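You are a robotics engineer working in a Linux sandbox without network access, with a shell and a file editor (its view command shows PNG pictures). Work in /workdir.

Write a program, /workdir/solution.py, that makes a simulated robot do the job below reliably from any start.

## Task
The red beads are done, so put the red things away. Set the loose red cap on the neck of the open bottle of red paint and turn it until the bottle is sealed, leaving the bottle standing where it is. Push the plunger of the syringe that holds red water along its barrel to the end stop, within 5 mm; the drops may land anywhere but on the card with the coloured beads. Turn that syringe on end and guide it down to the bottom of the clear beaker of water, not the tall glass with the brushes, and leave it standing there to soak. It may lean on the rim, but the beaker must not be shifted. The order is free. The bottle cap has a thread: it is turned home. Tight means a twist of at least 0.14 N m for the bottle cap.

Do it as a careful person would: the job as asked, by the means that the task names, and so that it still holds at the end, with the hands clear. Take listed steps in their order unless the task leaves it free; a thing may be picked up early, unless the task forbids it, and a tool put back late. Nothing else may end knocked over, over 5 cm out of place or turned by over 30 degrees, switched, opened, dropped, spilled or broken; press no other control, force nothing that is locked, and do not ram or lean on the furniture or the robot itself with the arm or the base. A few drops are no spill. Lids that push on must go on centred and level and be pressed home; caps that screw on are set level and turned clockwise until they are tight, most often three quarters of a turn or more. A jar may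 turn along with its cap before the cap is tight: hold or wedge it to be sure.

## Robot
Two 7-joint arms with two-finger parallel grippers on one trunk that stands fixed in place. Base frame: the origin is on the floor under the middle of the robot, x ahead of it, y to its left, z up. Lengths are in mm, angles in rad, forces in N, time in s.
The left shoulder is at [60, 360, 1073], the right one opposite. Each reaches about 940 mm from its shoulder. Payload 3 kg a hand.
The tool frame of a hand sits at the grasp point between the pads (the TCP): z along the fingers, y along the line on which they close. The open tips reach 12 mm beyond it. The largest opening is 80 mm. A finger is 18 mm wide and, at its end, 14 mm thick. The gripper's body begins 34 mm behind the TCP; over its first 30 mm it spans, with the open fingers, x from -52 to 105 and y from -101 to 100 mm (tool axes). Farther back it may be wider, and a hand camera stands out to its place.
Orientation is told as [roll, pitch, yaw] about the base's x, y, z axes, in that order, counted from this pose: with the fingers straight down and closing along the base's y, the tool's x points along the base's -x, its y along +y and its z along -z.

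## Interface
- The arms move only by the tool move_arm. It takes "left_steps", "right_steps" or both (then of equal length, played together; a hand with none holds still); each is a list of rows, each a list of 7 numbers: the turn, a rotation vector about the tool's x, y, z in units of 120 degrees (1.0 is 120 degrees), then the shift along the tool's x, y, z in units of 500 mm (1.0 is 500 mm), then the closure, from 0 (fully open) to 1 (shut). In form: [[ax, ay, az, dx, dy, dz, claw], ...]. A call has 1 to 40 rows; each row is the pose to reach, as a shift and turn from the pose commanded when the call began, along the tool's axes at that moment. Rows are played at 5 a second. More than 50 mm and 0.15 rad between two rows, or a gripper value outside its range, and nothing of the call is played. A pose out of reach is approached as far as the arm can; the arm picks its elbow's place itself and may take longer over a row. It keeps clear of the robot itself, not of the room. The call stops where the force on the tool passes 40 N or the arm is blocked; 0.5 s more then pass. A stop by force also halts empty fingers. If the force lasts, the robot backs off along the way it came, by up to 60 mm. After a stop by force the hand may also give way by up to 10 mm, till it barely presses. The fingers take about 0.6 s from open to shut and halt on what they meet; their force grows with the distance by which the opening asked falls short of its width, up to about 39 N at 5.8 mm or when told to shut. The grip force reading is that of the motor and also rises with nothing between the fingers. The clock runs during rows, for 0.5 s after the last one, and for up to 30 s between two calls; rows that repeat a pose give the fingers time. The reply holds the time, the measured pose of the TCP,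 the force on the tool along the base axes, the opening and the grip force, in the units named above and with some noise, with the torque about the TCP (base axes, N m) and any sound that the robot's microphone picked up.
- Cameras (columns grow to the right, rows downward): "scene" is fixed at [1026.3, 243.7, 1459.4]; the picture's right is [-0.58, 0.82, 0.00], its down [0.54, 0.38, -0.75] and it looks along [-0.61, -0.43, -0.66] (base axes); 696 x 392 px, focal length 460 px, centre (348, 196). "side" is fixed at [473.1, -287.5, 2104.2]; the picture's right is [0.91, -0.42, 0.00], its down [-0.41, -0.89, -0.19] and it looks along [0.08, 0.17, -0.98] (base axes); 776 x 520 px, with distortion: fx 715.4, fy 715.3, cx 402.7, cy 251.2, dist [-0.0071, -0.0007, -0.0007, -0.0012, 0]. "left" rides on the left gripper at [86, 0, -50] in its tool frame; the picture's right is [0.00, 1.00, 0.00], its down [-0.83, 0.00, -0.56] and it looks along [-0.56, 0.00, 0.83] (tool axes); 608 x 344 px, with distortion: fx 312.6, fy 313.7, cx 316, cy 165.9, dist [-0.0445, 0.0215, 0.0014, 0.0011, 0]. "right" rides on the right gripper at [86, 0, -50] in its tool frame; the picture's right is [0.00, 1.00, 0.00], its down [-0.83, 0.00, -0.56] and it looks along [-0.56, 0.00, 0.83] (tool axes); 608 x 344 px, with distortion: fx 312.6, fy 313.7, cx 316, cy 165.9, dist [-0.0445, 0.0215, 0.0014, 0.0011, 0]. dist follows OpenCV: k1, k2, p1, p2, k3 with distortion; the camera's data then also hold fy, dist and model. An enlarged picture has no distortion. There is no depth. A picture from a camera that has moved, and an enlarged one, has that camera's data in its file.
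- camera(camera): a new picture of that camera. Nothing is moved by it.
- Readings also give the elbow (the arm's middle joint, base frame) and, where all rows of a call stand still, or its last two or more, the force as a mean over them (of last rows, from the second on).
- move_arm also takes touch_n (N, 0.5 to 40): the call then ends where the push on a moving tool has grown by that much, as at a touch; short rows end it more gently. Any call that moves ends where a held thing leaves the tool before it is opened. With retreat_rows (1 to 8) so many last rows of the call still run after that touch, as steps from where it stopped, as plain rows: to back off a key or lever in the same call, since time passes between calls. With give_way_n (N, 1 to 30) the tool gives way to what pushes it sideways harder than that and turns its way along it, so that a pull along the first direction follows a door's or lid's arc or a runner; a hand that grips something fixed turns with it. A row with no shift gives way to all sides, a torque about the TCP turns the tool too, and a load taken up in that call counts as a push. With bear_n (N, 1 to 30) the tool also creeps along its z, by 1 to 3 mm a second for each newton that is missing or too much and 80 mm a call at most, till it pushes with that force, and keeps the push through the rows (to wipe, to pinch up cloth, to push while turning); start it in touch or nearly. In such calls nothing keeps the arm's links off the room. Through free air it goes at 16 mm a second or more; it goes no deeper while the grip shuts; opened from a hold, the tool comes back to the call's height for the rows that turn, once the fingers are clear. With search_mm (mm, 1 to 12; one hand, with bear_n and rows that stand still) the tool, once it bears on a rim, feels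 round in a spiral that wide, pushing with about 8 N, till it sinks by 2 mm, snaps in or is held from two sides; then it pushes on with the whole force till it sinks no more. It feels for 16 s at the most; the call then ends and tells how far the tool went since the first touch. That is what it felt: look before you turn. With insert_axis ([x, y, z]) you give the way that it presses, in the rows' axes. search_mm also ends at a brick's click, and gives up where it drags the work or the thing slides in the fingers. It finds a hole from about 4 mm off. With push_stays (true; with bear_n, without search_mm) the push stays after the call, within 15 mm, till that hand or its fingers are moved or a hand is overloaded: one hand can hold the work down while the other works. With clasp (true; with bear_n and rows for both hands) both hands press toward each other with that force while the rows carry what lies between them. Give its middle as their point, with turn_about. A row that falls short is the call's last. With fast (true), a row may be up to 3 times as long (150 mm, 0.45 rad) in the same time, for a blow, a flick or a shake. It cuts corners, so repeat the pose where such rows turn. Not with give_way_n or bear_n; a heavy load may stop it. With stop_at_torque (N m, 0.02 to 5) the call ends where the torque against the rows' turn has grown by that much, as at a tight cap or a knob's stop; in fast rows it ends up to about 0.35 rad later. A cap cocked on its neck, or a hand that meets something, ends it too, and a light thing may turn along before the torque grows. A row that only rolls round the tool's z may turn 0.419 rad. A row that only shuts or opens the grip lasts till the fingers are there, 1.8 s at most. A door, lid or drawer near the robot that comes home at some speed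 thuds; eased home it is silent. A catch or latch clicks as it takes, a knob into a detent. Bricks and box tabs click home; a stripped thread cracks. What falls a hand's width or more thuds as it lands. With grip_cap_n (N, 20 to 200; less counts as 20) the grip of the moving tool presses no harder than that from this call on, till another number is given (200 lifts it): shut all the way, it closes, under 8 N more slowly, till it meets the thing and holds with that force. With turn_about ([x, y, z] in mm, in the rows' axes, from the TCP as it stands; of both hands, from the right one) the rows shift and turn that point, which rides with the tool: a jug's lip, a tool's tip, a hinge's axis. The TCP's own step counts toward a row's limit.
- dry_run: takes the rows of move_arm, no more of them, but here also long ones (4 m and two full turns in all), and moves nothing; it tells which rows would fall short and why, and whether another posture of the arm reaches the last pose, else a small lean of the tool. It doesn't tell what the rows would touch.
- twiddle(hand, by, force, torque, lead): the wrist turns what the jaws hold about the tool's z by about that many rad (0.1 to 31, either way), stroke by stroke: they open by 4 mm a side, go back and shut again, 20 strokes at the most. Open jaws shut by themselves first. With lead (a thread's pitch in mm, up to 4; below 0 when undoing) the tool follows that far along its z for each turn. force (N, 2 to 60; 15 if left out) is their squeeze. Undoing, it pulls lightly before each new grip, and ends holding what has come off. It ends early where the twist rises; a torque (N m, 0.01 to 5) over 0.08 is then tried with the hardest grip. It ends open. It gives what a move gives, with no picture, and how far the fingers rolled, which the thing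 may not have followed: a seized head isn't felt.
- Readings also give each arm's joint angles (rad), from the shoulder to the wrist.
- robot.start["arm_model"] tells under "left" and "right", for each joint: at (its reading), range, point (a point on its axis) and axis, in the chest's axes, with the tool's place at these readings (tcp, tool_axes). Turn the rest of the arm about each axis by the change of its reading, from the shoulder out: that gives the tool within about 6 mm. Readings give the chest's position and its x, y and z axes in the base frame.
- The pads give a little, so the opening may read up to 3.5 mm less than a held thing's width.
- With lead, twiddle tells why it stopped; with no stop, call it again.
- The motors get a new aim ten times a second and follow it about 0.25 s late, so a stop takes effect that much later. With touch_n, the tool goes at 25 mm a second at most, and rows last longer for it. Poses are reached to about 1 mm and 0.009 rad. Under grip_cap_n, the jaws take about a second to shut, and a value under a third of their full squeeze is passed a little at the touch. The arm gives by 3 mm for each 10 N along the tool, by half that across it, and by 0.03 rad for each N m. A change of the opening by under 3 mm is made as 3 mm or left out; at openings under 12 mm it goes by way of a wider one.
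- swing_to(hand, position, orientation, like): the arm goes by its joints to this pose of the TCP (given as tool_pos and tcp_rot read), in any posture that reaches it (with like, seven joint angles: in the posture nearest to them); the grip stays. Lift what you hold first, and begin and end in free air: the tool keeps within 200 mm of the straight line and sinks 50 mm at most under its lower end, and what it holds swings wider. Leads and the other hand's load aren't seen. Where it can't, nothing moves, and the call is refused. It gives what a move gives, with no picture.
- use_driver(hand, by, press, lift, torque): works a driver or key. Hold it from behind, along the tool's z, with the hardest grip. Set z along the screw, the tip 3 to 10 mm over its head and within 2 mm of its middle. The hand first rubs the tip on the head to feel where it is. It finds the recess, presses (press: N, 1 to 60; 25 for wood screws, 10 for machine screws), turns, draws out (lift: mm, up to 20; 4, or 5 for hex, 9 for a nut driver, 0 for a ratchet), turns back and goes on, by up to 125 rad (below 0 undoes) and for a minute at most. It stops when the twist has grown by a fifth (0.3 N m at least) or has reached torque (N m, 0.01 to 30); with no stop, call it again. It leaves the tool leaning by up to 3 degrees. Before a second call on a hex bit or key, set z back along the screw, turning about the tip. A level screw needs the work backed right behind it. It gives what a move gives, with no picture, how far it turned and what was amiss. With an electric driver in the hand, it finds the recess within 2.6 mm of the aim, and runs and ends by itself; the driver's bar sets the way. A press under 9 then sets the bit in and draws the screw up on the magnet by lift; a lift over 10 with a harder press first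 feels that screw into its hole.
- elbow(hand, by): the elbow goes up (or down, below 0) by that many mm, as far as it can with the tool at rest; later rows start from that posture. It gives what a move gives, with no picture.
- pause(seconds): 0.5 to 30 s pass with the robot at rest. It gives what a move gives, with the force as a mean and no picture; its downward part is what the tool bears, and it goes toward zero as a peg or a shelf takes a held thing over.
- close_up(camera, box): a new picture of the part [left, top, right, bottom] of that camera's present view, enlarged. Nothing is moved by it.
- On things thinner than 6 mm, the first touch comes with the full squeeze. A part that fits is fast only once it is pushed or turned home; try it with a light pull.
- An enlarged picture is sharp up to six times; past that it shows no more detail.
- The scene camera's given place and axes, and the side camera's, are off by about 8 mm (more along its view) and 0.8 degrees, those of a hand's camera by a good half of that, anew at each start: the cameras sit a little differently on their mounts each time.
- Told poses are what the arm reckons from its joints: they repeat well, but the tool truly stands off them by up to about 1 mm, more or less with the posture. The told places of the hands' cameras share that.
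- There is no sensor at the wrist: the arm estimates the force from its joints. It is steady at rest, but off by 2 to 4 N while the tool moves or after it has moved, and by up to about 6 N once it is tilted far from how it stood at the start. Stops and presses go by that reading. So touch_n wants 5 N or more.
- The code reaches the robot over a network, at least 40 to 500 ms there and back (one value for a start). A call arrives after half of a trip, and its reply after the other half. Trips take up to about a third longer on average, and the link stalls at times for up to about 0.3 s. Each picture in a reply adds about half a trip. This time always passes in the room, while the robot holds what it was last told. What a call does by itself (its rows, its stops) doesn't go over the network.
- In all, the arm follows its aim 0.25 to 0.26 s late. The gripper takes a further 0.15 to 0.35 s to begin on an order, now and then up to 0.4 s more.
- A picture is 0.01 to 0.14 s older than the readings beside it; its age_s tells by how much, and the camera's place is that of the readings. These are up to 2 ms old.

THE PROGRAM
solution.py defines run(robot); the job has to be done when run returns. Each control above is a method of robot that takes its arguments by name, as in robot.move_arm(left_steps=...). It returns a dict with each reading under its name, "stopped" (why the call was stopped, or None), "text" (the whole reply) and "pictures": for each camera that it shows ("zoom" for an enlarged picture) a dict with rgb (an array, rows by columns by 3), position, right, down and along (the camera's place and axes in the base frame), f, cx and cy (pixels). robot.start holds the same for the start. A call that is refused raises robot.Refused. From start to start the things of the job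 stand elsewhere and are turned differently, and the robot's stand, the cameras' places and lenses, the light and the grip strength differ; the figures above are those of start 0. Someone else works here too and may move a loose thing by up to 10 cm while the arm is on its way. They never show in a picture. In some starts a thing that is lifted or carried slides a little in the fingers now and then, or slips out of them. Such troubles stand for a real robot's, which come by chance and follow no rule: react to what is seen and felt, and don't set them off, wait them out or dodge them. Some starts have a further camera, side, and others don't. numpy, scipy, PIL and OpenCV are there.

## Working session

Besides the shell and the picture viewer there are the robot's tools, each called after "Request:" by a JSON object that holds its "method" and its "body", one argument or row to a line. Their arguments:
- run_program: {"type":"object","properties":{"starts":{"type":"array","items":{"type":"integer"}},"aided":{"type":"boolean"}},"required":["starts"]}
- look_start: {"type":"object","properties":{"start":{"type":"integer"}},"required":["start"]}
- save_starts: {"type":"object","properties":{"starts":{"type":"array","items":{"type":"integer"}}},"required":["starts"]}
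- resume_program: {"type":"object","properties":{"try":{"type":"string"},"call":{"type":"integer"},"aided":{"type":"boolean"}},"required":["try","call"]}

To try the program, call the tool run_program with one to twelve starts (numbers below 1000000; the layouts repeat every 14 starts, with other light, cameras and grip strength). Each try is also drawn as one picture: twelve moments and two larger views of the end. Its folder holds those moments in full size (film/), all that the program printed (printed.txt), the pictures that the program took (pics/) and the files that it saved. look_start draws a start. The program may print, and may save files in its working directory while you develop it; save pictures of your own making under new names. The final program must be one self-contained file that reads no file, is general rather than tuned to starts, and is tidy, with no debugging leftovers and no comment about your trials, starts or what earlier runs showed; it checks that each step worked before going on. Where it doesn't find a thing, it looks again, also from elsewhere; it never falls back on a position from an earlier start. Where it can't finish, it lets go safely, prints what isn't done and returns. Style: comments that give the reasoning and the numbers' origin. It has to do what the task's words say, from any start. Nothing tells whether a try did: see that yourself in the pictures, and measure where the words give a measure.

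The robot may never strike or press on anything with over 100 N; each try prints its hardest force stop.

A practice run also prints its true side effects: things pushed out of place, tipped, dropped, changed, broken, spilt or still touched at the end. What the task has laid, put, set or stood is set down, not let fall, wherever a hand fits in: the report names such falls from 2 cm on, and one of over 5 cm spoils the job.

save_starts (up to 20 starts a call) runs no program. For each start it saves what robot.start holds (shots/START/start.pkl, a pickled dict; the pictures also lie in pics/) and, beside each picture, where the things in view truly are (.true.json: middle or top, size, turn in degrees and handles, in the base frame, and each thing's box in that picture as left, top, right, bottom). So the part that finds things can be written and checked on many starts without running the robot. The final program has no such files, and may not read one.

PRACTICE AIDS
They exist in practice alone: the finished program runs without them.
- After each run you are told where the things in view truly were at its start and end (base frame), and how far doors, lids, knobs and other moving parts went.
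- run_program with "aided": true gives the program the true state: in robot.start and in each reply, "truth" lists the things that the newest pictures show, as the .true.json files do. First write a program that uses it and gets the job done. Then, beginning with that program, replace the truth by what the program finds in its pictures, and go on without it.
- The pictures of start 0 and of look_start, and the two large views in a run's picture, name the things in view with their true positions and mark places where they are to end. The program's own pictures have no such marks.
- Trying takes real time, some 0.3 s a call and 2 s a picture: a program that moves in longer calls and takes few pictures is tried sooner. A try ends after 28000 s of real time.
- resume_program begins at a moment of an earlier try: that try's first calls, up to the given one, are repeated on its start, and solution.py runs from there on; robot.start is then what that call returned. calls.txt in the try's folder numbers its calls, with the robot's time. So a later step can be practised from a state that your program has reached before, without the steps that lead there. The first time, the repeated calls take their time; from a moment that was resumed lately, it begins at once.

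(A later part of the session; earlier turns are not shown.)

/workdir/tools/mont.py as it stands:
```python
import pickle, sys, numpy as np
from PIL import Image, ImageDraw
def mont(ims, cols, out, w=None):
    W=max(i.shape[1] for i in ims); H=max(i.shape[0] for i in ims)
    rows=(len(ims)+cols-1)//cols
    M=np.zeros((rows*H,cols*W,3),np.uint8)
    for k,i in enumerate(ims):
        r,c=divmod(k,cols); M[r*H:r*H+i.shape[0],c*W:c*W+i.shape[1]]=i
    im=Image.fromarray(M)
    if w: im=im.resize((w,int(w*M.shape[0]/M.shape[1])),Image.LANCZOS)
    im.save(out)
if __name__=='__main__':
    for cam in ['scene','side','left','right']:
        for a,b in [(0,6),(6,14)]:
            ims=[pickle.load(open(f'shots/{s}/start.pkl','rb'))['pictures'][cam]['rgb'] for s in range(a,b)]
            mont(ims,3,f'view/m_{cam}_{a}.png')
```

```bash
cd /workdir && ls && cat dev/base0.py && cat dev/e6.py && ls runs && cat tools/m.py
```

```text
dev
pics
runs
shots
solution.py
start0
tools
view
import numpy as np, pickle, os, math
from scipy.spatial.transform import Rotation as Rot
R0=np.diag([-1.,1,-1])
def rpy2R(r): return Rot.from_euler('xyz',r).as_matrix()@R0
def R2rpy(R): return Rot.from_matrix(R@R0).as_euler('xyz')
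def rv(v): return Rot.from_rotvec(v).as_matrix()
def down(yaw): return rv([0,0,yaw])@R0
A=lambda *x: np.array(x,float)
class Ex:
    def __init__(s,robot):
        s.r=robot; s.last=robot.start; s.n=0; s.T={}
        s.claw={h:1-s.last[h+'_grip_width']/80 for h in('left','right')}
        s.claw={h:(1 if s.last[h+'_grip_force']>5 else min(1,max(0,v))) for h,v in s.claw.items()}
        s.truth()
    def pose(s,h): return np.array(s.last[h+'_tool_pos'],float), rpy2R(s.last[h+'_tcp_rot'])
    def rows(s,h,p,R,claw,step=45,ang=0.14,n=None):
        p0,Ra=s.pose(h)
        d=Ra.T@(np.array(p,float)-p0); w=Rot.from_matrix(Ra.T@R).as_rotvec()
        if n is None: n=max(1,math.ceil(np.linalg.norm(d)/step),math.ceil(np.linalg.norm(w)/ang))
        return [list(w*k/n/(2*np.pi/3))+list(d*k/n/500)+[claw] for k in range(1,n+1)]
    def raw(s,h,rows,**kw):
        s.last=s.r.move_arm(**{h+'_steps':rows},**kw); s.show(h); return s.last
    def go(s,h,p=None,R=None,claw=None,step=45,ang=0.14,hold=1,**kw):
        if p is None: p=s.pose(h)[0]
        if R is None: R=s.pose(h)[1]
        if claw is None: claw=s.claw[h]
        s.claw[h]=claw
        rows=s.rows(h,p,R,claw,step,ang); rows+= [rows[-1]]*hold
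        s.raw(h,rows[:40],**kw)
        err=np.linalg.norm(s.pose(h)[0]-p)
        if err>2.5: print('   !! short by',round(err,1), s.extra())
        return s.last
    def extra(s):
        return ' | '.join(l for l in s.last['text'].split('\n') if not l.startswith(('left_','right_','chest','time','left joints','right joints')))
    def grip(s,h,claw,n=1,**kw):
        s.claw[h]=claw
        return s.raw(h,[[0]*6+[claw]]*n,**kw)
    def roll(s,h,a,step=0.3,dz=0,**kw):
        n=max(1,math.ceil(abs(a)/step))
        return s.raw(h,[[0,0,a*k/n/(2*np.pi/3),0,0,dz*k/n/500,s.claw[h]] for k in range(1,n+1)],**kw)
    def show(s,h):
        L=s.last
        print(f"t={L['time']} {h} pos={L[h+'_tool_pos']} rot={L[h+'_tcp_rot']} F={L[h+'_force']} T={L[h+'_wrist_torque']} w={L[h+'_grip_width']} gf={L[h+'_grip_force']} q={L[h+'_joint angles']} {s.extra()}")
    def truth(s,L=None):
        L=L or s.last
        t=L.get('truth')
        if t: s.T.update({x['name']:x for x in t})
        return s.T
    def tell(s,*names,cam=None):
        if cam: s.truth(s.r.camera(camera=cam))
        else: s.truth()
        for n in names:
            t=s.T.get(n); print('      TRUE',n,t and {k:v for k,v in t.items() if k in('centre','yaw','tilt','now','foot_top_z','handles','axis')})
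    def zoom(s,cam,p,half):
        L=s.r.camera(camera=cam); s.truth(L); pic=L['pictures'][cam]
        d=np.array(p,float)-pic['position']; z=d@pic['along']
        u=pic['cx']+pic['f']*(d@pic['right'])/z; v=pic['cy']+pic['f']*(d@pic['down'])/z
        H,W=pic['rgb'].shape[:2]
        hw=half*pic['f']/z; hh=hw*H/W
        u=min(max(u,hw),W-hw); v=min(max(v,hh),H-hh)
        return s.r.close_up(camera=cam,box=[max(0,u-hw),max(0,v-hh),min(W,u+hw),min(H,v+hh)])
CAP='bottle cap'; BOT='bottle of red watercolour'; SYR='blue-hub syringe'; PLU='blue-hub syringe plunger'; BEA='lab beaker'
import json
def run(robot):
    e=Ex(robot); T=e.T; shots=[]
    def both(pl,Rl,pr,Rr):
        a=e.rows('left',pl,Rl,0); b=e.rows('right',pr,Rr,0); n=max(len(a),len(b))
        a=e.rows('left',pl,Rl,0,n=n); b=e.rows('right',pr,Rr,0,n=n)
        e.last=robot.move_arm(left_steps=a+a[-1:],right_steps=b+b[-1:]); e.show('left'); e.show('right')
    def shot(h,tag,box=None):
        L=robot.camera(camera=h) if box is None else robot.close_up(camera=h,box=box)
        e.truth(L); pic=L['pictures'][h if box is None else 'zoom']
        shots.append(dict(h=h,tag=tag,pic=pic,truth=dict(e.T),pos=e.last[h+'_tool_pos'],rot=e.last[h+'_tcp_rot'])); return pic
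    def zoom(h,tag,pic,p,half):
        d=np.array(p,float)-pic['position']; z=d@pic['along']
        u=pic['cx']+pic['f']*(d@pic['right'])/z; v=pic['cy']+pic['f']*(d@pic['down'])/z
        H,W=pic['rgb'].shape[:2]; hw=half*pic['f']/z; hh=hw*H/W
        u=min(max(u,hw),W-hw); v=min(max(v,hh),H-hh)
        shot(h,tag,[u-hw,v-hh,u+hw,v+hh])
    for x,dy,z,yaw,tilt in [(480,0,1100,0,0),(620,-60,1050,1.1,0),(620,0,1060,0,0),(620,60,1050,-1.1,0),(650,0,1020,0,0.4)]:
        R=rv([0,tilt,0])@down(yaw)
        both([x,230+dy,z],R,[x,-250+dy,z],R)
        shot('left','survey'); shot('right','survey')
    r=robot.dry_run(right_steps=[[0,0,0,0,0,0.05,0]]); print({k:v for k,v in r.items()})
    r=robot.dry_run(right_steps=[[0,0,0,0,0,0.05,0],[0,0,1,0,0,0.05,0],[0,0,2,0,0,0.05,0]]); print({k:v for k,v in r.items()})
    T=e.T
    cap=A(*T[CAP]['centre']); bot=A(*T[BOT]['centre']); syr=A(*T[SYR]['centre']); bk=A(*T[BEA]['centre'])
    both([bk[0]-20,max(bk[1],200),1030],R0,cap+[0,0,170],R0)
    p=shot('left','beaker'); p=shot('right','cap'); zoom('right','capz',p,cap,50)
    both([450,420,1150],R0,[bot[0],bot[1],930],down(0))
    p=shot('right','bottle'); zoom('right','bottlez',p,bot+[0,0,25],75)
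    e.go('right',[bot[0],bot[1],915],down(2.8),claw=0)
    p=shot('right','bottle'); zoom('right','bottlez',p,bot+[0,0,25],75)
    e.go('right',[bot[0],bot[1],950],down(2.8))
    e.go('right',[syr[0],syr[1]+30,930],down(1.57))
    p=shot('right','syringe'); zoom('right','syringez',p,syr+[0,20,0],170)
    pickle.dump(shots,open('shots.pkl','wb'))
002_start0
003_start0
004_start0
005_start0
006_start1
007_start1
008_start1
009_start0
010_start0
010_start1
010_start10
010_start12
010_start2
010_start3
010_start4
010_start5
010_start6
010_start7
010_start8
010_start9
import sys, numpy as np
from PIL import Image
sys.path.insert(0,'/workdir/tools')
from mont import mont
out=sys.argv[1]; cols=int(sys.argv[2])
mont([np.array(Image.open(f).convert('RGB')) for f in sys.argv[3:]],cols,out)
```

```bash
cd /workdir && cat dev/e5.py; echo ------; cat dev/e4.py
```

```text
def run(robot):
    e=Ex(robot); T=e.T
    s=A(*T[SYR]['centre']); bk=A(*T[BEA]['centre'])
    e.go('left',[480,300,1100],R0)
    h='right'; SR=86
    g=A(s[0],s[1]-56+SR,773)
    e.go(h,g+[0,0,200],down(np.pi/2),claw=0.65)
    e.go(h,g+[0,0,20],down(np.pi/2))
    e.go(h,g+[0,0,-6],down(np.pi/2),step=2,touch_n=5)
    e.go(h,[g[0],g[1],773.2],down(np.pi/2)); e.grip(h,1); e.tell(SYR,PLU,cam=h)
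    e.go(h,g+[0,0,200]); e.tell(SYR,PLU)
    Rr=rv([np.pi/4,0,0])@down(np.pi/2); Rl=rv([-np.pi/4,0,0])@R0
    n=Rr[:,0]; W=A(560,0,1030)   # flange
    def at(s_): return W+(112-s_)*n
    e.go(h,at(SR)-7.7*Rr[:,2],Rr); e.go(h,at(SR)-7.7*Rr[:,2],Rr); e.tell(SYR,PLU,cam=h)
    e.go('left',at(154+12+80),Rl,claw=1); e.tell(SYR,PLU,cam='left')
    e.go('left',at(154+12+20),Rl); e.tell(SYR,PLU,cam='left'); robot.camera(camera='scene')
    for k in range(12):
        e.go('left',at(154+12+4-3.3*k),Rl,step=2,hold=0,touch_n=25); e.tell(SYR,PLU); print('   R',e.last['right_force'],e.last['right_tool_pos'])
        if e.last['stopped']: break
    e.tell(SYR,PLU,cam='left'); robot.camera(camera='scene')
    e.go('left',at(124+12+20),Rl); e.tell(SYR,PLU,cam='left')
    e.grip('left',0.6); e.go('left',at(117),Rl,step=10,touch_n=8); e.tell(SYR,PLU,cam='left')
    e.grip('left',1);  e.tell(SYR,PLU,cam='left');robot.camera(camera='scene')
    e.grip('right',0.6); e.tell(SYR,PLU,cam='left')
    e.go(h,at(SR)-70*Rr[:,2]+30*n,Rr); e.go(h,[500,-300,1100],down(0.5)); e.tell(SYR,PLU,cam='left')
    e.go('left',[bk[0],bk[1],1020],R0); e.tell(SYR,PLU,BEA,cam='left')
    e.go('left',[bk[0],bk[1],895],R0,step=20); e.tell(SYR,PLU,BEA,cam='left')
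    e.go('left',[bk[0],bk[1],870],R0,step=2,touch_n=5); e.tell(SYR,PLU,BEA,cam='left')
    e.grip('left',0.7); e.tell(SYR,PLU,BEA,cam='left')
    e.grip('left',0.1,n=6); e.tell(SYR,PLU,BEA,cam='left')
    e.go('left',[bk[0],bk[1],1000],R0,step=20); e.tell(SYR,PLU,BEA,cam='left')
    e.last=robot.pause(seconds=3); e.tell(SYR,PLU,BEA); e.zoom('left',bk,100)
------
def run(robot):
    e=Ex(robot); T=e.T
    cap=A(*T[CAP]['centre']); bot=A(*T[BOT]['centre'])
    e.go('left',[480,300,1100],R0)
    h='right'
    e.go(h,cap+[0,0,200],down(2.05),claw=0.4)
    e.go(h,cap+[0,0,30],down(2.05))
    e.go(h,cap+[0,0,8],down(2.05),step=10)
    e.grip(h,1)
    e.go(h,cap+[0,0,180]); 
    e.go(h,[bot[0],bot[1],930],down(3.2)); R=down(3.2)
    e.go(h,[bot[0],bot[1],895],R); e.go(h,[bot[0],bot[1],895],R); e.tell(CAP,BOT,cam=h)
    e.go(h,[bot[0],bot[1],875],R,step=2,touch_n=8); e.tell(CAP,BOT)
    e.grip(h,1,n=5,bear_n=10); e.tell(CAP,BOT,cam=h)
    e.roll(h,3.2,step=0.2,bear_n=10); e.tell(CAP,BOT); e.tell(CAP,BOT,cam=h)
    # lift the bottle by its cap
    e.go(h,[bot[0],bot[1],1060],down(0)); e.tell(CAP,BOT,cam=h)
    # left hand from the side, camera down
    z=A(0.5,-0.866,0); x=A(0,0,-1); Rl=np.column_stack([x,np.cross(z,x),z])
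    b=A(*e.T[BOT]['centre'])+[0,0,-25]
    e.go('left',b-150*z,Rl,claw=0)
    e.go('left',b-40*z,Rl); e.go('left',b,Rl,step=15); e.grip('left',1); e.tell(CAP,BOT,cam=h)
    e.last=robot.pause(seconds=1); e.show('left')
```

```bash
cd /workdir && cat tools/mont.py && python3 - <<'E'
import pickle,sys,numpy as np
sys.path.insert(0,'tools')
from mont import mont
S=pickle.load(open('runs/010_start0/shots.pkl','rb'))
print([(s['h'],s['tag'],s['pic']['rgb'].shape) for s in S])
print({k:v for k,v in S[0]['pic'].items() if k!='rgb'})
print({k:v for k,v in S[-1]['pic'].items() if k!='rgb'})
for k,v in S[-1]['truth'].items(): print(k,v)
mont([s['pic']['rgb'] for s in S[:10]],2,'view/a.png')
mont([s['pic']['rgb'] for s in S[10:]],3,'view/b.png')
E
```

```text
import pickle, sys, numpy as np
from PIL import Image, ImageDraw
def mont(ims, cols, out, w=None):
    W=max(i.shape[1] for i in ims); H=max(i.shape[0] for i in ims)
    rows=(len(ims)+cols-1)//cols
    M=np.zeros((rows*H,cols*W,3),np.uint8)
    for k,i in enumerate(ims):
        r,c=divmod(k,cols); M[r*H:r*H+i.shape[0],c*W:c*W+i.shape[1]]=i
    im=Image.fromarray(M)
    if w: im=im.resize((w,int(w*M.shape[0]/M.shape[1])),Image.LANCZOS)
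    im.save(out)
if __name__=='__main__':
    for cam in ['scene','side','left','right']:
        for a,b in [(0,6),(6,14)]:
            ims=[pickle.load(open(f'shots/{s}/start.pkl','rb'))['pictures'][cam]['rgb'] for s in range(a,b)]
            mont(ims,3,f'view/m_{cam}_{a}.png')
[('left', 'survey', (344, 608, 3)), ('right', 'survey', (344, 608, 3)), ('left', 'survey', (344, 608, 3)), ('right', 'survey', (344, 608, 3)), ('left', 'survey', (344, 608, 3)), ('right', 'survey', (344, 608, 3)), ('left', 'survey', (344, 608, 3)), ('right', 'survey', (344, 608, 3)), ('left', 'survey', (344, 608, 3)), ('right', 'survey', (344, 608, 3)), ('left', 'beaker', (344, 608, 3)), ('right', 'cap', (344, 608, 3)), ('right', 'capz', (346, 608, 3)), ('right', 'bottle', (344, 608, 3)), ('right', 'bottlez', (346, 608, 3)), ('right', 'bottle', (344, 608, 3)), ('right', 'bottlez', (346, 608, 3)), ('right', 'syringe', (344, 608, 3)), ('right', 'syringez', (346, 608, 3))]
{'position': array([ 393.9,  229.3, 1151.3]), 'right': array([ 0.0017,  1.    , -0.0019]), 'down': array([ 8.269e-01, -4.000e-04,  5.623e-01]), 'along': array([ 0.5623, -0.0025, -0.8269]), 'f': 312.6, 'cx': 316.0, 'cy': 165.9, 'fy': 313.7, 'dist': array([-0.0445,  0.0215,  0.0014,  0.0011,  0.    ]), 'model': 'radial', 'age_s': 0.052}
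{'position': array([ 751.4, -162.6,  979.9]), 'right': array([-1.    ,  0.0027,  0.0028]), 'down': array([0.0039, 0.8271, 0.5621]), 'along': array([-8.000e-04,  5.622e-01, -8.271e-01]), 'f': 385.0, 'cx': 303.1, 'cy': 210.9, 'age_s': 0.039}
bottle of red watercolour {'name': 'bottle of red watercolour', 'centre': [626.0, -417.0, 815.0], 'size': [42.0, 42.0, 110.0], 'yaw': 133.0, 'tilt': 0, 'foot_top_z': [760.0, 870.0]}
blue-hub syringe plunger {'name': 'blue-hub syringe plunger', 'centre': [750.0, -44.0, 767.0], 'handles': [[750.0, -8.0, 767.0]], 'moves': 'slides', 'axis': [0.0, 1.0, 0.02], 'now': 30.6, 'shut_open': [0.0, 53.0]}
blue-hub syringe {'name': 'blue-hub syringe', 'centre': [750.0, -106.0, 765.0], 'size': [24.0, 13.0, 112.0], 'yaw': 0.0, 'tilt': 91, 'foot_top_z': [758.0, 773.0]}
lab beaker {'name': 'lab beaker', 'centre': [688.0, 85.0, 807.0], 'size': [75.0, 71.0, 95.0], 'yaw': 160.0, 'tilt': 0, 'foot_top_z': [760.0, 855.0]}
bottle cap {'name': 'bottle cap', 'centre': [670.0, -200.0, 768.0], 'size': [28.0, 28.0, 16.0], 'yaw': -90.0, 'tilt': 0, 'foot_top_z': [760.0, 776.0]}
green-hub syringe plunger {'name': 'green-hub syringe plunger', 'centre': [867.0, -326.0, 766.0], 'handles': [[864.0, -361.0, 767.0]], 'moves': 'slides', 'axis': [-0.07, -1.0, 0.02], 'now': -0.0, 'shut_open': [0.0, 53.0]}
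green-hub syringe {'name': 'green-hub syringe', 'centre': [869.0, -294.0, 765.0], 'size': [24.0, 13.0, 112.0], 'yaw': 176.0, 'tilt': 91, 'foot_top_z': [758.0, 773.0]}
yellow-hub syringe {'name': 'yellow-hub syringe', 'centre': [905.0, -299.0, 765.0], 'size': [24.0, 13.0, 112.0], 'yaw': -177.0, 'tilt': 91, 'foot_top_z': [758.0, 773.0]}
needle guard {'name': 'needle guard', 'centre': [903.0, -260.0, 765.0], 'size': [8.0, 8.0, 42.0], 'yaw': -177.0, 'tilt': 91, 'foot_top_z': [760.0, 769.0]}
yellow-hub syringe plunger {'name': 'yellow-hub syringe plunger', 'centre': [908.0, -356.0, 767.0], 'handles': [[910.0, -392.0, 767.0]], 'moves': 'slides', 'axis': [0.05, -1.0, 0.02], 'now': 25.5, 'shut_open': [0.0, 53.0]}
innermost cup of the lying stack {'name': 'innermost cup of the lying stack', 'centre': [1015.0, 217.0, 790.0], 'size': [61.0, 61.0, 58.0], 'yaw': -148.0, 'tilt': 81, 'foot_top_z': [748.0, 831.0]}
blank scalloped card {'name': 'blank scalloped card', 'centre': [1002.0, -296.0, 761.0], 'size': [123.0, 122.0, 2.0], 'yaw': 70.0, 'tilt': 0, 'foot_top_z': [760.0, 762.0]}
stacked paper cup {'name': 'stacked paper cup', 'centre': [1024.0, 204.0, 787.0], 'size': [61.0, 61.0, 58.0], 'yaw': -155.0, 'tilt': 81, 'foot_top_z': [740.0, 835.0]}
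scalloped card {'name': 'scalloped card', 'centre': [992.0, 35.0, 761.0], 'size': [123.0, 122.0, 3.0], 'yaw': -115.0, 'tilt': 0, 'foot_top_z': [760.0, 763.0]}
sponge {'name': 'sponge', 'centre': [930.0, -510.0, 776.0], 'corners': [[969.0, -548.0, 763.0], [950.0, -460.0, 763.0], [891.0, -472.0, 763.0], [910.0, -560.0, 789.0]], 'top_z': 792.0}
```

View /workdir/view/a.png

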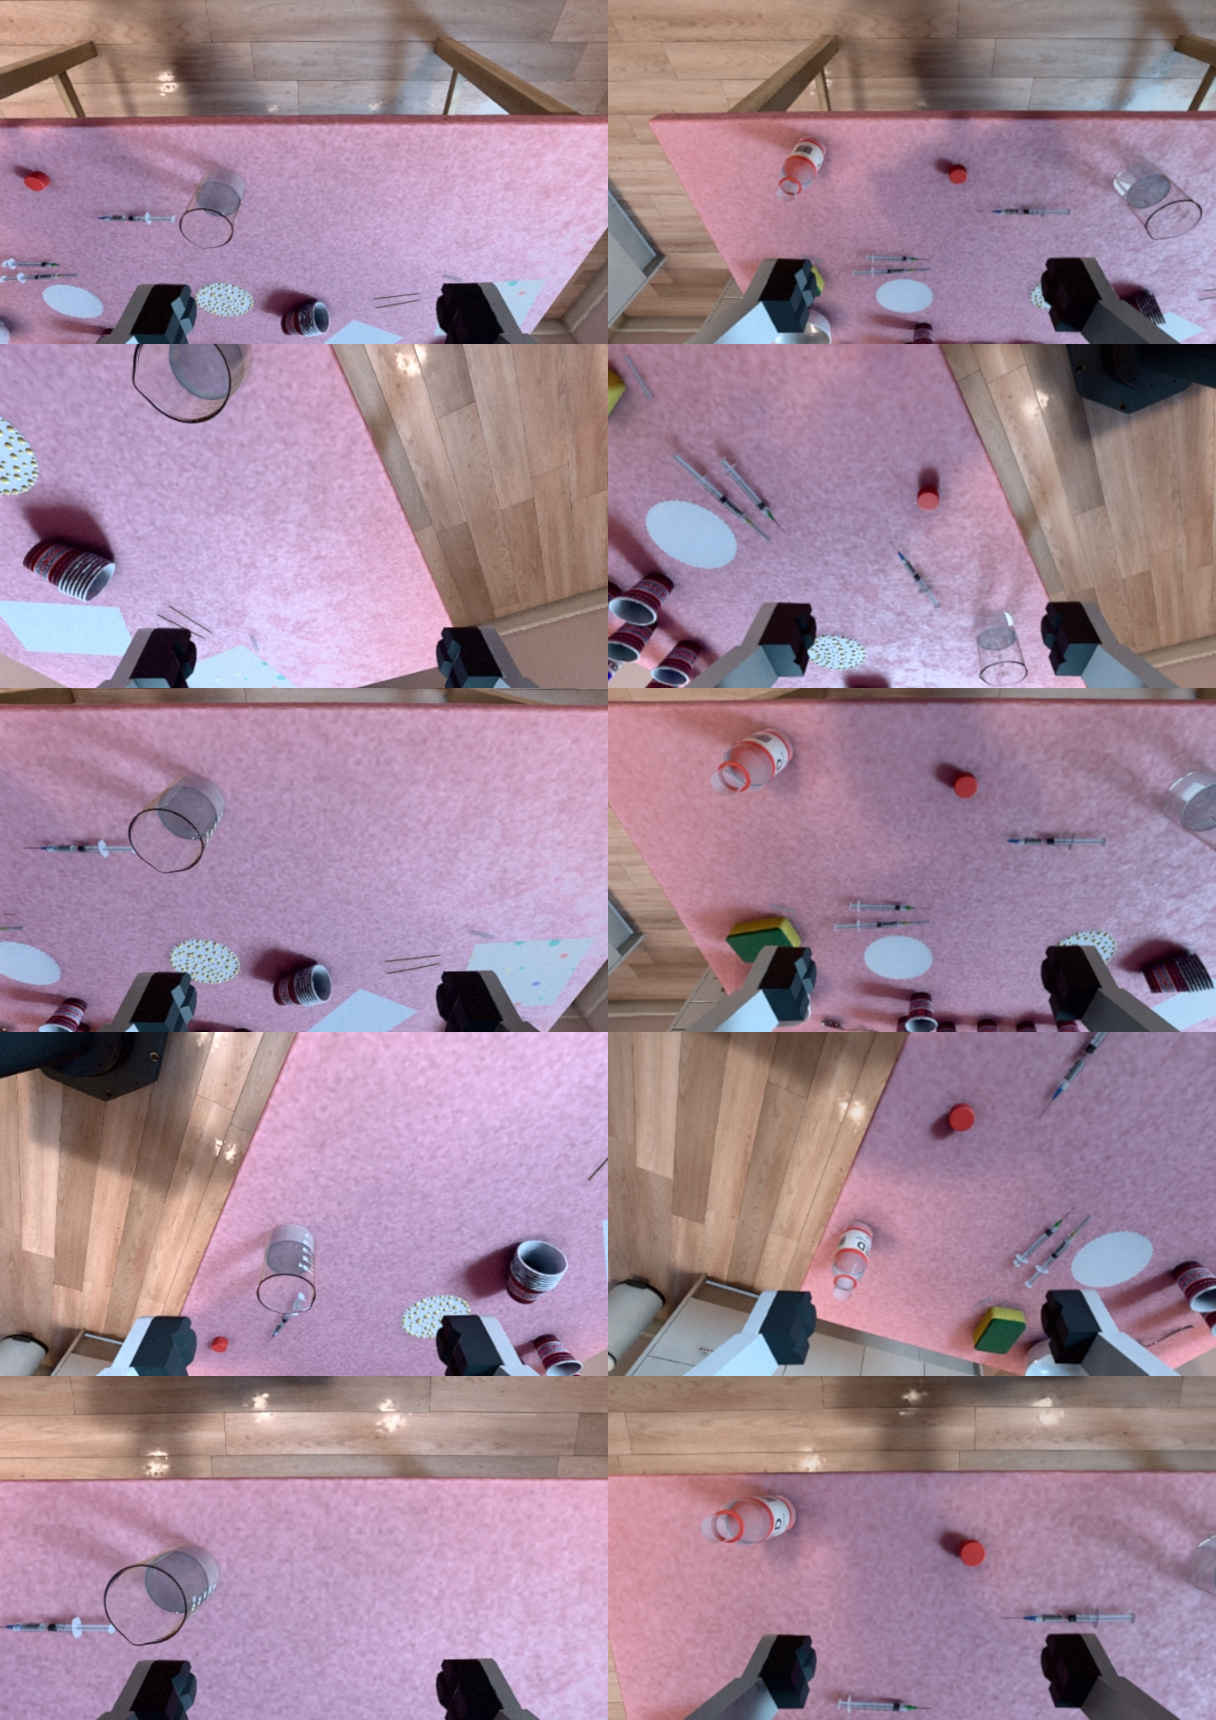

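View /workdir/view/b.png

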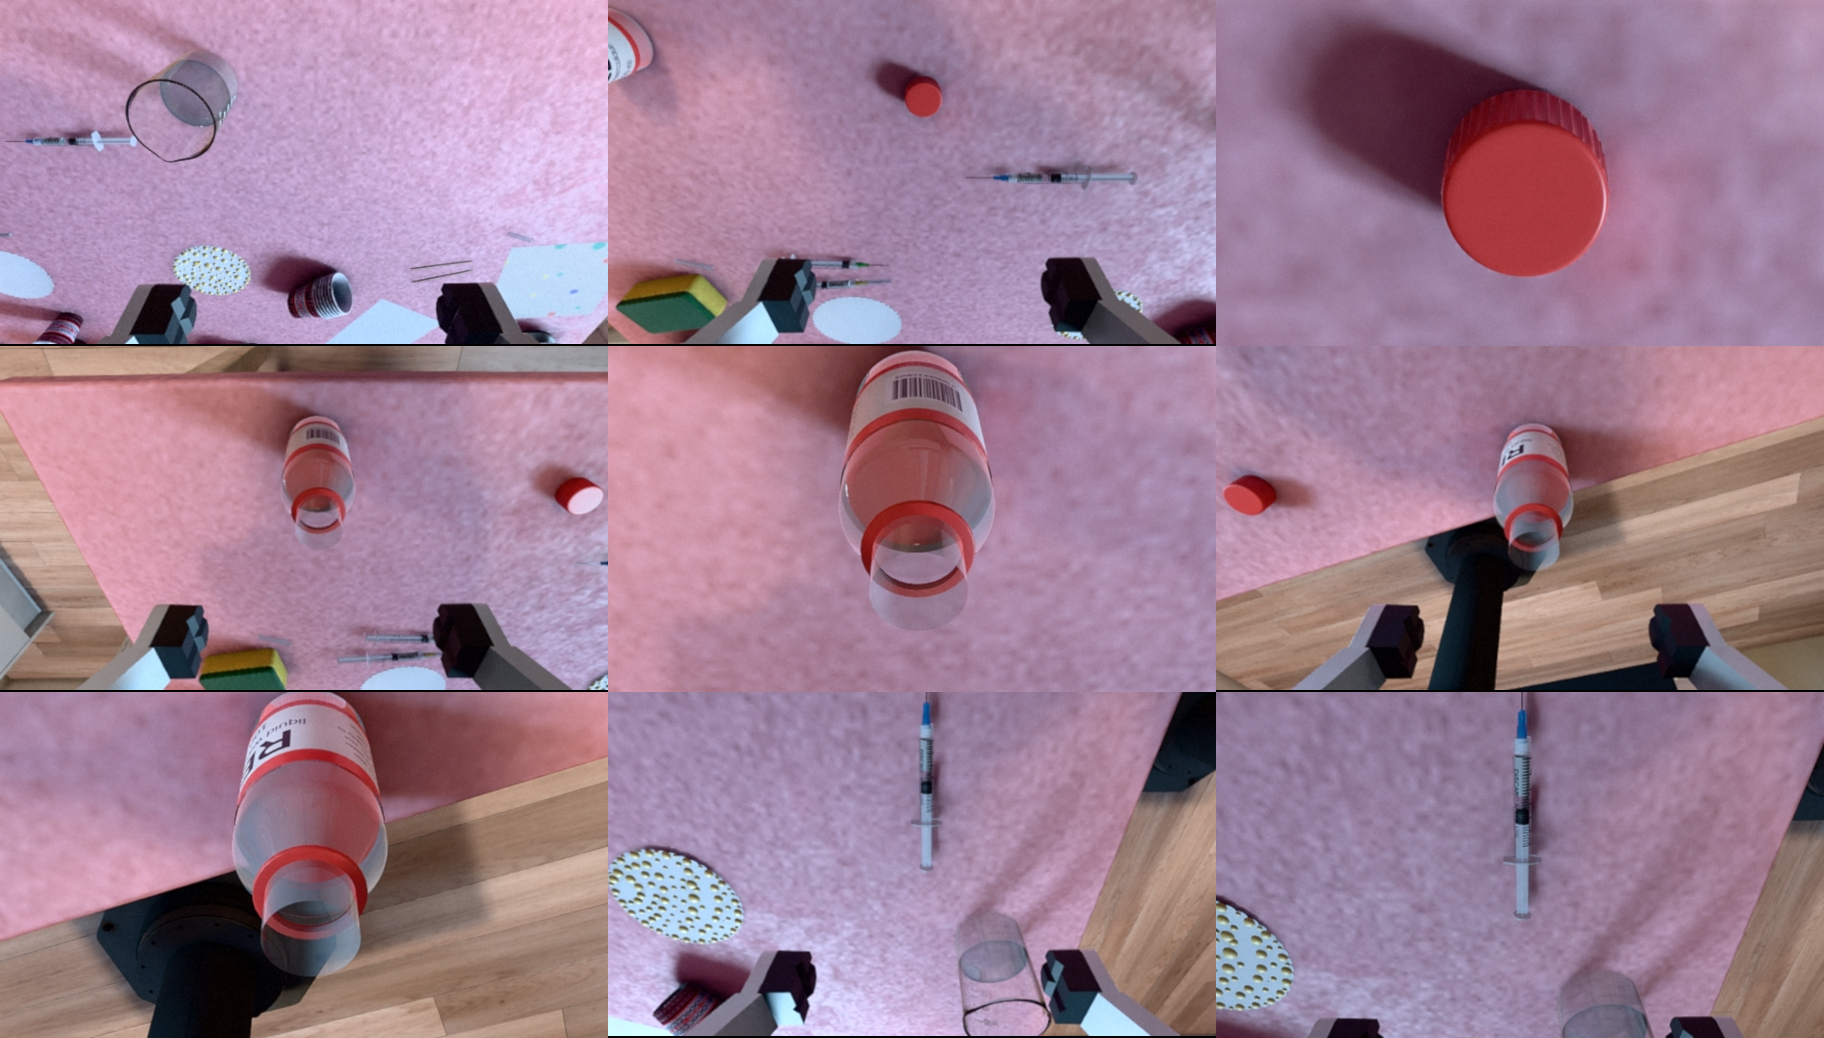

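```bash
mkdir -p /workdir/src && cd /workdir && cat > src/a_view.py <<'E'
import math

import cv2
import numpy as np
from scipy.optimize import least_squares
from scipy.spatial.transform import Rotation

UP = np.array([0.0, 0.0, 1.0])


def vec(*numbers):
    return np.array(numbers, float)


def turn(rotation_vector):
    return Rotation.from_rotvec(rotation_vector).as_matrix()


def circle(radius, count, z=0.0):
    a = np.arange(count) * 2 * math.pi / count
    return np.stack([radius * np.cos(a), radius * np.sin(a), np.full(count, z)], 1)


def sample(image, pixels, outside=np.nan):
    """Values of an image at sub-pixel places, given as an array (..., 2)."""
    flat = np.nan_to_num(pixels.reshape(-1, 2), nan=-9.0).astype(np.float32)
    rows = -(-len(flat) // 1024)            # cv2.remap takes no side over 32767
    grid = np.resize(flat, (rows, 1024, 2))
    out = cv2.remap(image, grid, None, cv2.INTER_LINEAR, borderValue=(outside,) * 4)
    return out.reshape(rows * 1024, -1)[:len(flat)].reshape(pixels.shape[:-1] + image.shape[2:])


class View:
    """A picture with its camera; `mount` corrects the told place (shift, turn; camera axes)."""

    def __init__(self, picture, mount=np.zeros(6)):
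        self.rgb = np.asarray(picture["rgb"], np.float32)
        self.focal = vec(picture["f"], picture.get("fy", picture["f"]))
        self.centre = vec(picture["cx"], picture["cy"])
        self.dist = np.asarray(picture.get("dist", np.zeros(5)), float)
        told = np.column_stack([picture["right"], picture["down"], picture["along"]])
        self.told = np.asarray(picture["position"], float), Rotation.from_matrix(told).as_matrix()
        self.remount(mount)

    def remount(self, mount):
        self.position = self.told[0] + self.told[1] @ mount[:3]
        self.axes = self.told[1] @ turn(mount[3:])

    def project(self, points):
        p = (points - self.position) @ self.axes
        depth = np.where(p[..., 2] > 1, p[..., 2], np.nan)
        x, y = p[..., 0] / depth, p[..., 1] / depth
        k1, k2, p1, p2, k3 = self.dist
        r2 = x * x + y * y
        r2 = np.where(r2 < 3, r2, np.nan)   # far outside the picture the lens model folds back
        gain = 1 + r2 * (k1 + r2 * (k2 + r2 * k3))
        bent = np.stack([x * gain + 2 * p1 * x * y + p2 * (r2 + 2 * x * x),
                         y * gain + p1 * (r2 + 2 * y * y) + 2 * p2 * x * y], -1)
        return bent * self.focal + self.centre

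    def rays(self, pixels):
        """Directions of pixels in the camera's own axes."""
        bent = ((np.asarray(pixels, float) - self.centre) / self.focal).reshape(-1, 1, 2)
        flat = cv2.undistortPoints(bent, np.eye(3), self.dist).reshape(-1, 2)
        return np.column_stack([flat, np.ones(len(flat))])

    def on_level(self, rays, z):
        d = rays @ self.axes.T
        return self.position + d * ((z - self.position[2]) / d[:, 2])[:, None]
E
cat > dev/t_cal.py <<'E'
import pickle,sys,time
exec(open('src/a_view.py').read())
def level_grid(x0,x1,y0,y1,step,z):
    x,y=np.meshgrid(np.arange(x0,x1,step),np.arange(y0,y1,step),indexing='ij')
    return np.stack([x,y,np.full(x.shape,z)],-1)
def without_fingers(img):
    img=img.copy(); img[250:]=np.nan; return img
def felt(view,grid):
    g=np.log(view.rgb.mean(2)+8)
    o=sample(without_fingers(g),view.project(grid))
    ok=np.isfinite(o); o=np.where(ok,o,np.nanmean(o)).astype(np.float32)
    b=cv2.GaussianBlur(o,(0,0),0.8)-cv2.GaussianBlur(o,(0,0),4)
    return np.clip(b,-0.05,0.05),ok
def calibrate(views,table,verbose=False):
    p=vec(0,0,0,0,0,0,table); H=18; STEP=1.5
    for reach in (22,4,3):
        for v in views: v.remount(p[:6])
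        c=np.mean([v.position for v in views],0)
        grid=level_grid(450,950,c[1]-300,c[1]+300,STEP,p[6])
        maps=[felt(v,grid) for v in views]; pairs=[]
        for i in range(len(views)):
            for j in range(i):
                (a,oa),(b,ob)=maps[i],maps[j]; P=[];Q=[]
                m=H+reach
                for r in range(m,a.shape[0]-m,H+6):
                    for s in range(m,a.shape[1]-m,H+6):
                        if not(oa[r-H:r+H+1,s-H:s+H+1].all() and ob[r-H:r+H+1,s-H:s+H+1].all()): continue
                        n=cv2.matchTemplate(b[r-m:r+m+1,s-m:s+m+1],a[r-H:r+H+1,s-H:s+H+1],cv2.TM_CCOEFF_NORMED)
                        u,w=np.unravel_index(n.argmax(),n.shape)
                        if n[u,w]<0.55 or min(u,w)==0 or max(u,w)==2*reach: continue
                        d=[0.5*(l-h)/(l+h-2*n[u,w]) for l,h in((n[u-1,w],n[u+1,w]),(n[u,w-1],n[u,w+1]))]
                        P.append(grid[r,s]); Q.append(grid[r,s]+STEP*vec(u-reach+d[0],w-reach+d[1],0))
                if P: pairs.append((views[i],views[i].rays(views[i].project(np.array(P))),views[j],views[j].rays(views[j].project(np.array(Q)))))
        def res(p):
            for v in views: v.remount(p[:6])
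            return np.concatenate([(a.on_level(ra,p[6])-b.on_level(rb,p[6]))[:,:2].ravel() for a,ra,b,rb in pairs]+[p[:3]/5,p[3:6]/0.01])
        for sc in (3,0.4):
            f=least_squares(res,p,loss='cauchy',f_scale=sc,x_scale=[1,1,1,.003,.003,.003,1]); p=f.x
        r=res(p)[:-6]
        if verbose: print('  ',reach,[len(x[1]) for x in pairs],np.round(np.median(abs(r)),2),np.round(p[:3],2),np.round(np.degrees(p[3:6]),2),round(p[6],2))
    return p,np.median(abs(r)),len(r)//2
if __name__=='__main__':
    out={}
    for k in [0,1,2,3,4,5,6,7,8,9,10,12]:
        S=pickle.load(open(f'runs/010_start{k}/shots.pkl','rb'))
        for h in('left','right'):
            V=[View(s['pic']) for s in S if s['h']==h and s['tag']=='survey']
            t=time.time(); p,m,n=calibrate(V,760,k==0); out[k,h]=p
            print(k,h,n,round(m,2),np.round(p[:3],2),np.round(np.degrees(p[3:6]),2),round(p[6],2),round(time.time()-t,1))
    pickle.dump(out,open('dev/cal.pkl','wb'))
E
python3 dev/t_cal.py
```

```text
   22 [56, 70, 67, 58, 53, 65, 52, 43, 51, 37] 0.17 [-0.48 -5.25 -0.69] [0.13 0.29 0.22] 761.37
   4 [51, 74, 68, 49, 57, 63, 49, 37, 46, 32] 0.16 [-0.47 -5.27 -0.67] [0.13 0.29 0.2 ] 761.33
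   3 [54, 74, 65, 53, 57, 60, 49, 34, 41, 30] 0.16 [-0.44 -5.28 -0.74] [0.13 0.29 0.2 ] 761.4
0 left 517 0.16 [-0.44 -5.28 -0.74] [0.13 0.29 0.2 ] 761.4 0.7
   22 [58, 75, 70, 49, 52, 65, 51, 40, 52, 37] 0.22 [-2.2   0.3  -7.27] [-0.16  0.22  0.09] 761.55
   4 [60, 82, 80, 49, 61, 73, 40, 37, 39, 27] 0.22 [-2.08  0.24 -7.19] [-0.17  0.2   0.07] 761.51
   3 [59, 82, 80, 49, 61, 73, 51, 44, 54, 35] 0.22 [-2.12  0.37 -7.36] [-0.16  0.21  0.08] 761.71
0 right 588 0.22 [-2.12  0.37 -7.36] [-0.16  0.21  0.08] 761.71 0.7
1 left 618 0.11 [-3.93 -0.52 -5.48] [-0.35  0.07 -0.43] 760.59 0.7
1 right 611 0.11 [1.07 0.04 1.47] [0.03 0.09 0.16] 759.23 0.7
2 left 650 0.17 [-1.84  1.14 -1.42] [0.11 0.27 0.44] 760.09 0.7
2 right 615 0.13 [-1.15 -3.24 -4.29] [0.17 0.13 0.15] 760.2 0.7
3 left 584 0.17 [-1.54 -4.52 -5.5 ] [ 0.09 -0.06 -0.17] 760.61 0.7
3 right 664 0.21 [-2.22  0.45  0.43] [0.02 0.83 0.07] 759.38 0.7
4 left 563 0.1 [-0.15 -0.53  1.95] [-0.43  0.38 -0.11] 760.1 0.7
4 right 521 0.17 [-5.04  3.84  6.92] [0.1  0.21 0.33] 759.76 0.7
5 left 614 0.29 [0.38 0.38 9.59] [-0.24  0.41 -0.47] 763.28 0.6
5 right 639 0.15 [ 2.73 -7.27 -9.49] [ 0.22  0.34 -0.21] 759.89 0.7
6 left 560 0.12 [-2.66  1.96 -0.13] [-0.45  0.38  0.34] 760.7 0.7
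6 right 570 0.17 [-8.23 -0.55 -5.75] [-0.11 -0.1  -0.3 ] 759.06 0.7
7 left 583 0.09 [-2.25  7.97 -1.84] [ 0.11 -0.38 -0.33] 760.58 0.7
7 right 628 0.17 [ 3.74 -1.31 -4.08] [0.04 0.37 0.03] 759.59 0.7
8 left 505 0.14 [ 0.41 -3.49  5.34] [-0.25  0.13 -0.15] 759.67 0.7
8 right 578 0.12 [-3.69 -0.75 -2.12] [-0.07  0.06 -0.21] 759.53 0.7
9 left 584 0.13 [-2.19 -3.6   4.37] [-0.06  0.25  0.17] 759.61 0.8
9 right 599 0.13 [-0.12  0.58  5.66] [-0.18  0.45 -0.32] 760.72 0.7
10 left 620 0.17 [-4.33 -0.6  -3.14] [ 0.02 -0.14 -0.28] 763.43 0.8
10 right 753 0.11 [ -2.83   2.09 -12.89] [-0.31 -0.36 -0.28] 760.14 0.7
12 left 692 0.1 [ 1.24  1.07 -0.7 ] [-0.22 -0.16  0.13] 760.26 0.7
12 right 736 0.14 [  8.3    4.2  -10.08] [-0.   -0.02 -0.21] 760.72 0.8
```

```bash
cd /workdir && python3 - <<'E'
import pickle,sys,numpy as np,cv2
sys.path.insert(0,'tools')
from mont import mont
ims=[];b=[]
for k in [1,2,3,4,5,6,7,8,9,10,12,0]:
    S=pickle.load(open(f'runs/010_start{k}/shots.pkl','rb'))
    ims.append(S[5]['pic']['rgb'])
    b+= [s['pic']['rgb'][:,150:460] for s in S if s['tag'] in('capz','bottlez')]
mont(ims,3,'view/a.png'); mont(b,9,'view/b.png',w=2000)
E
```

```text
(no output)
```

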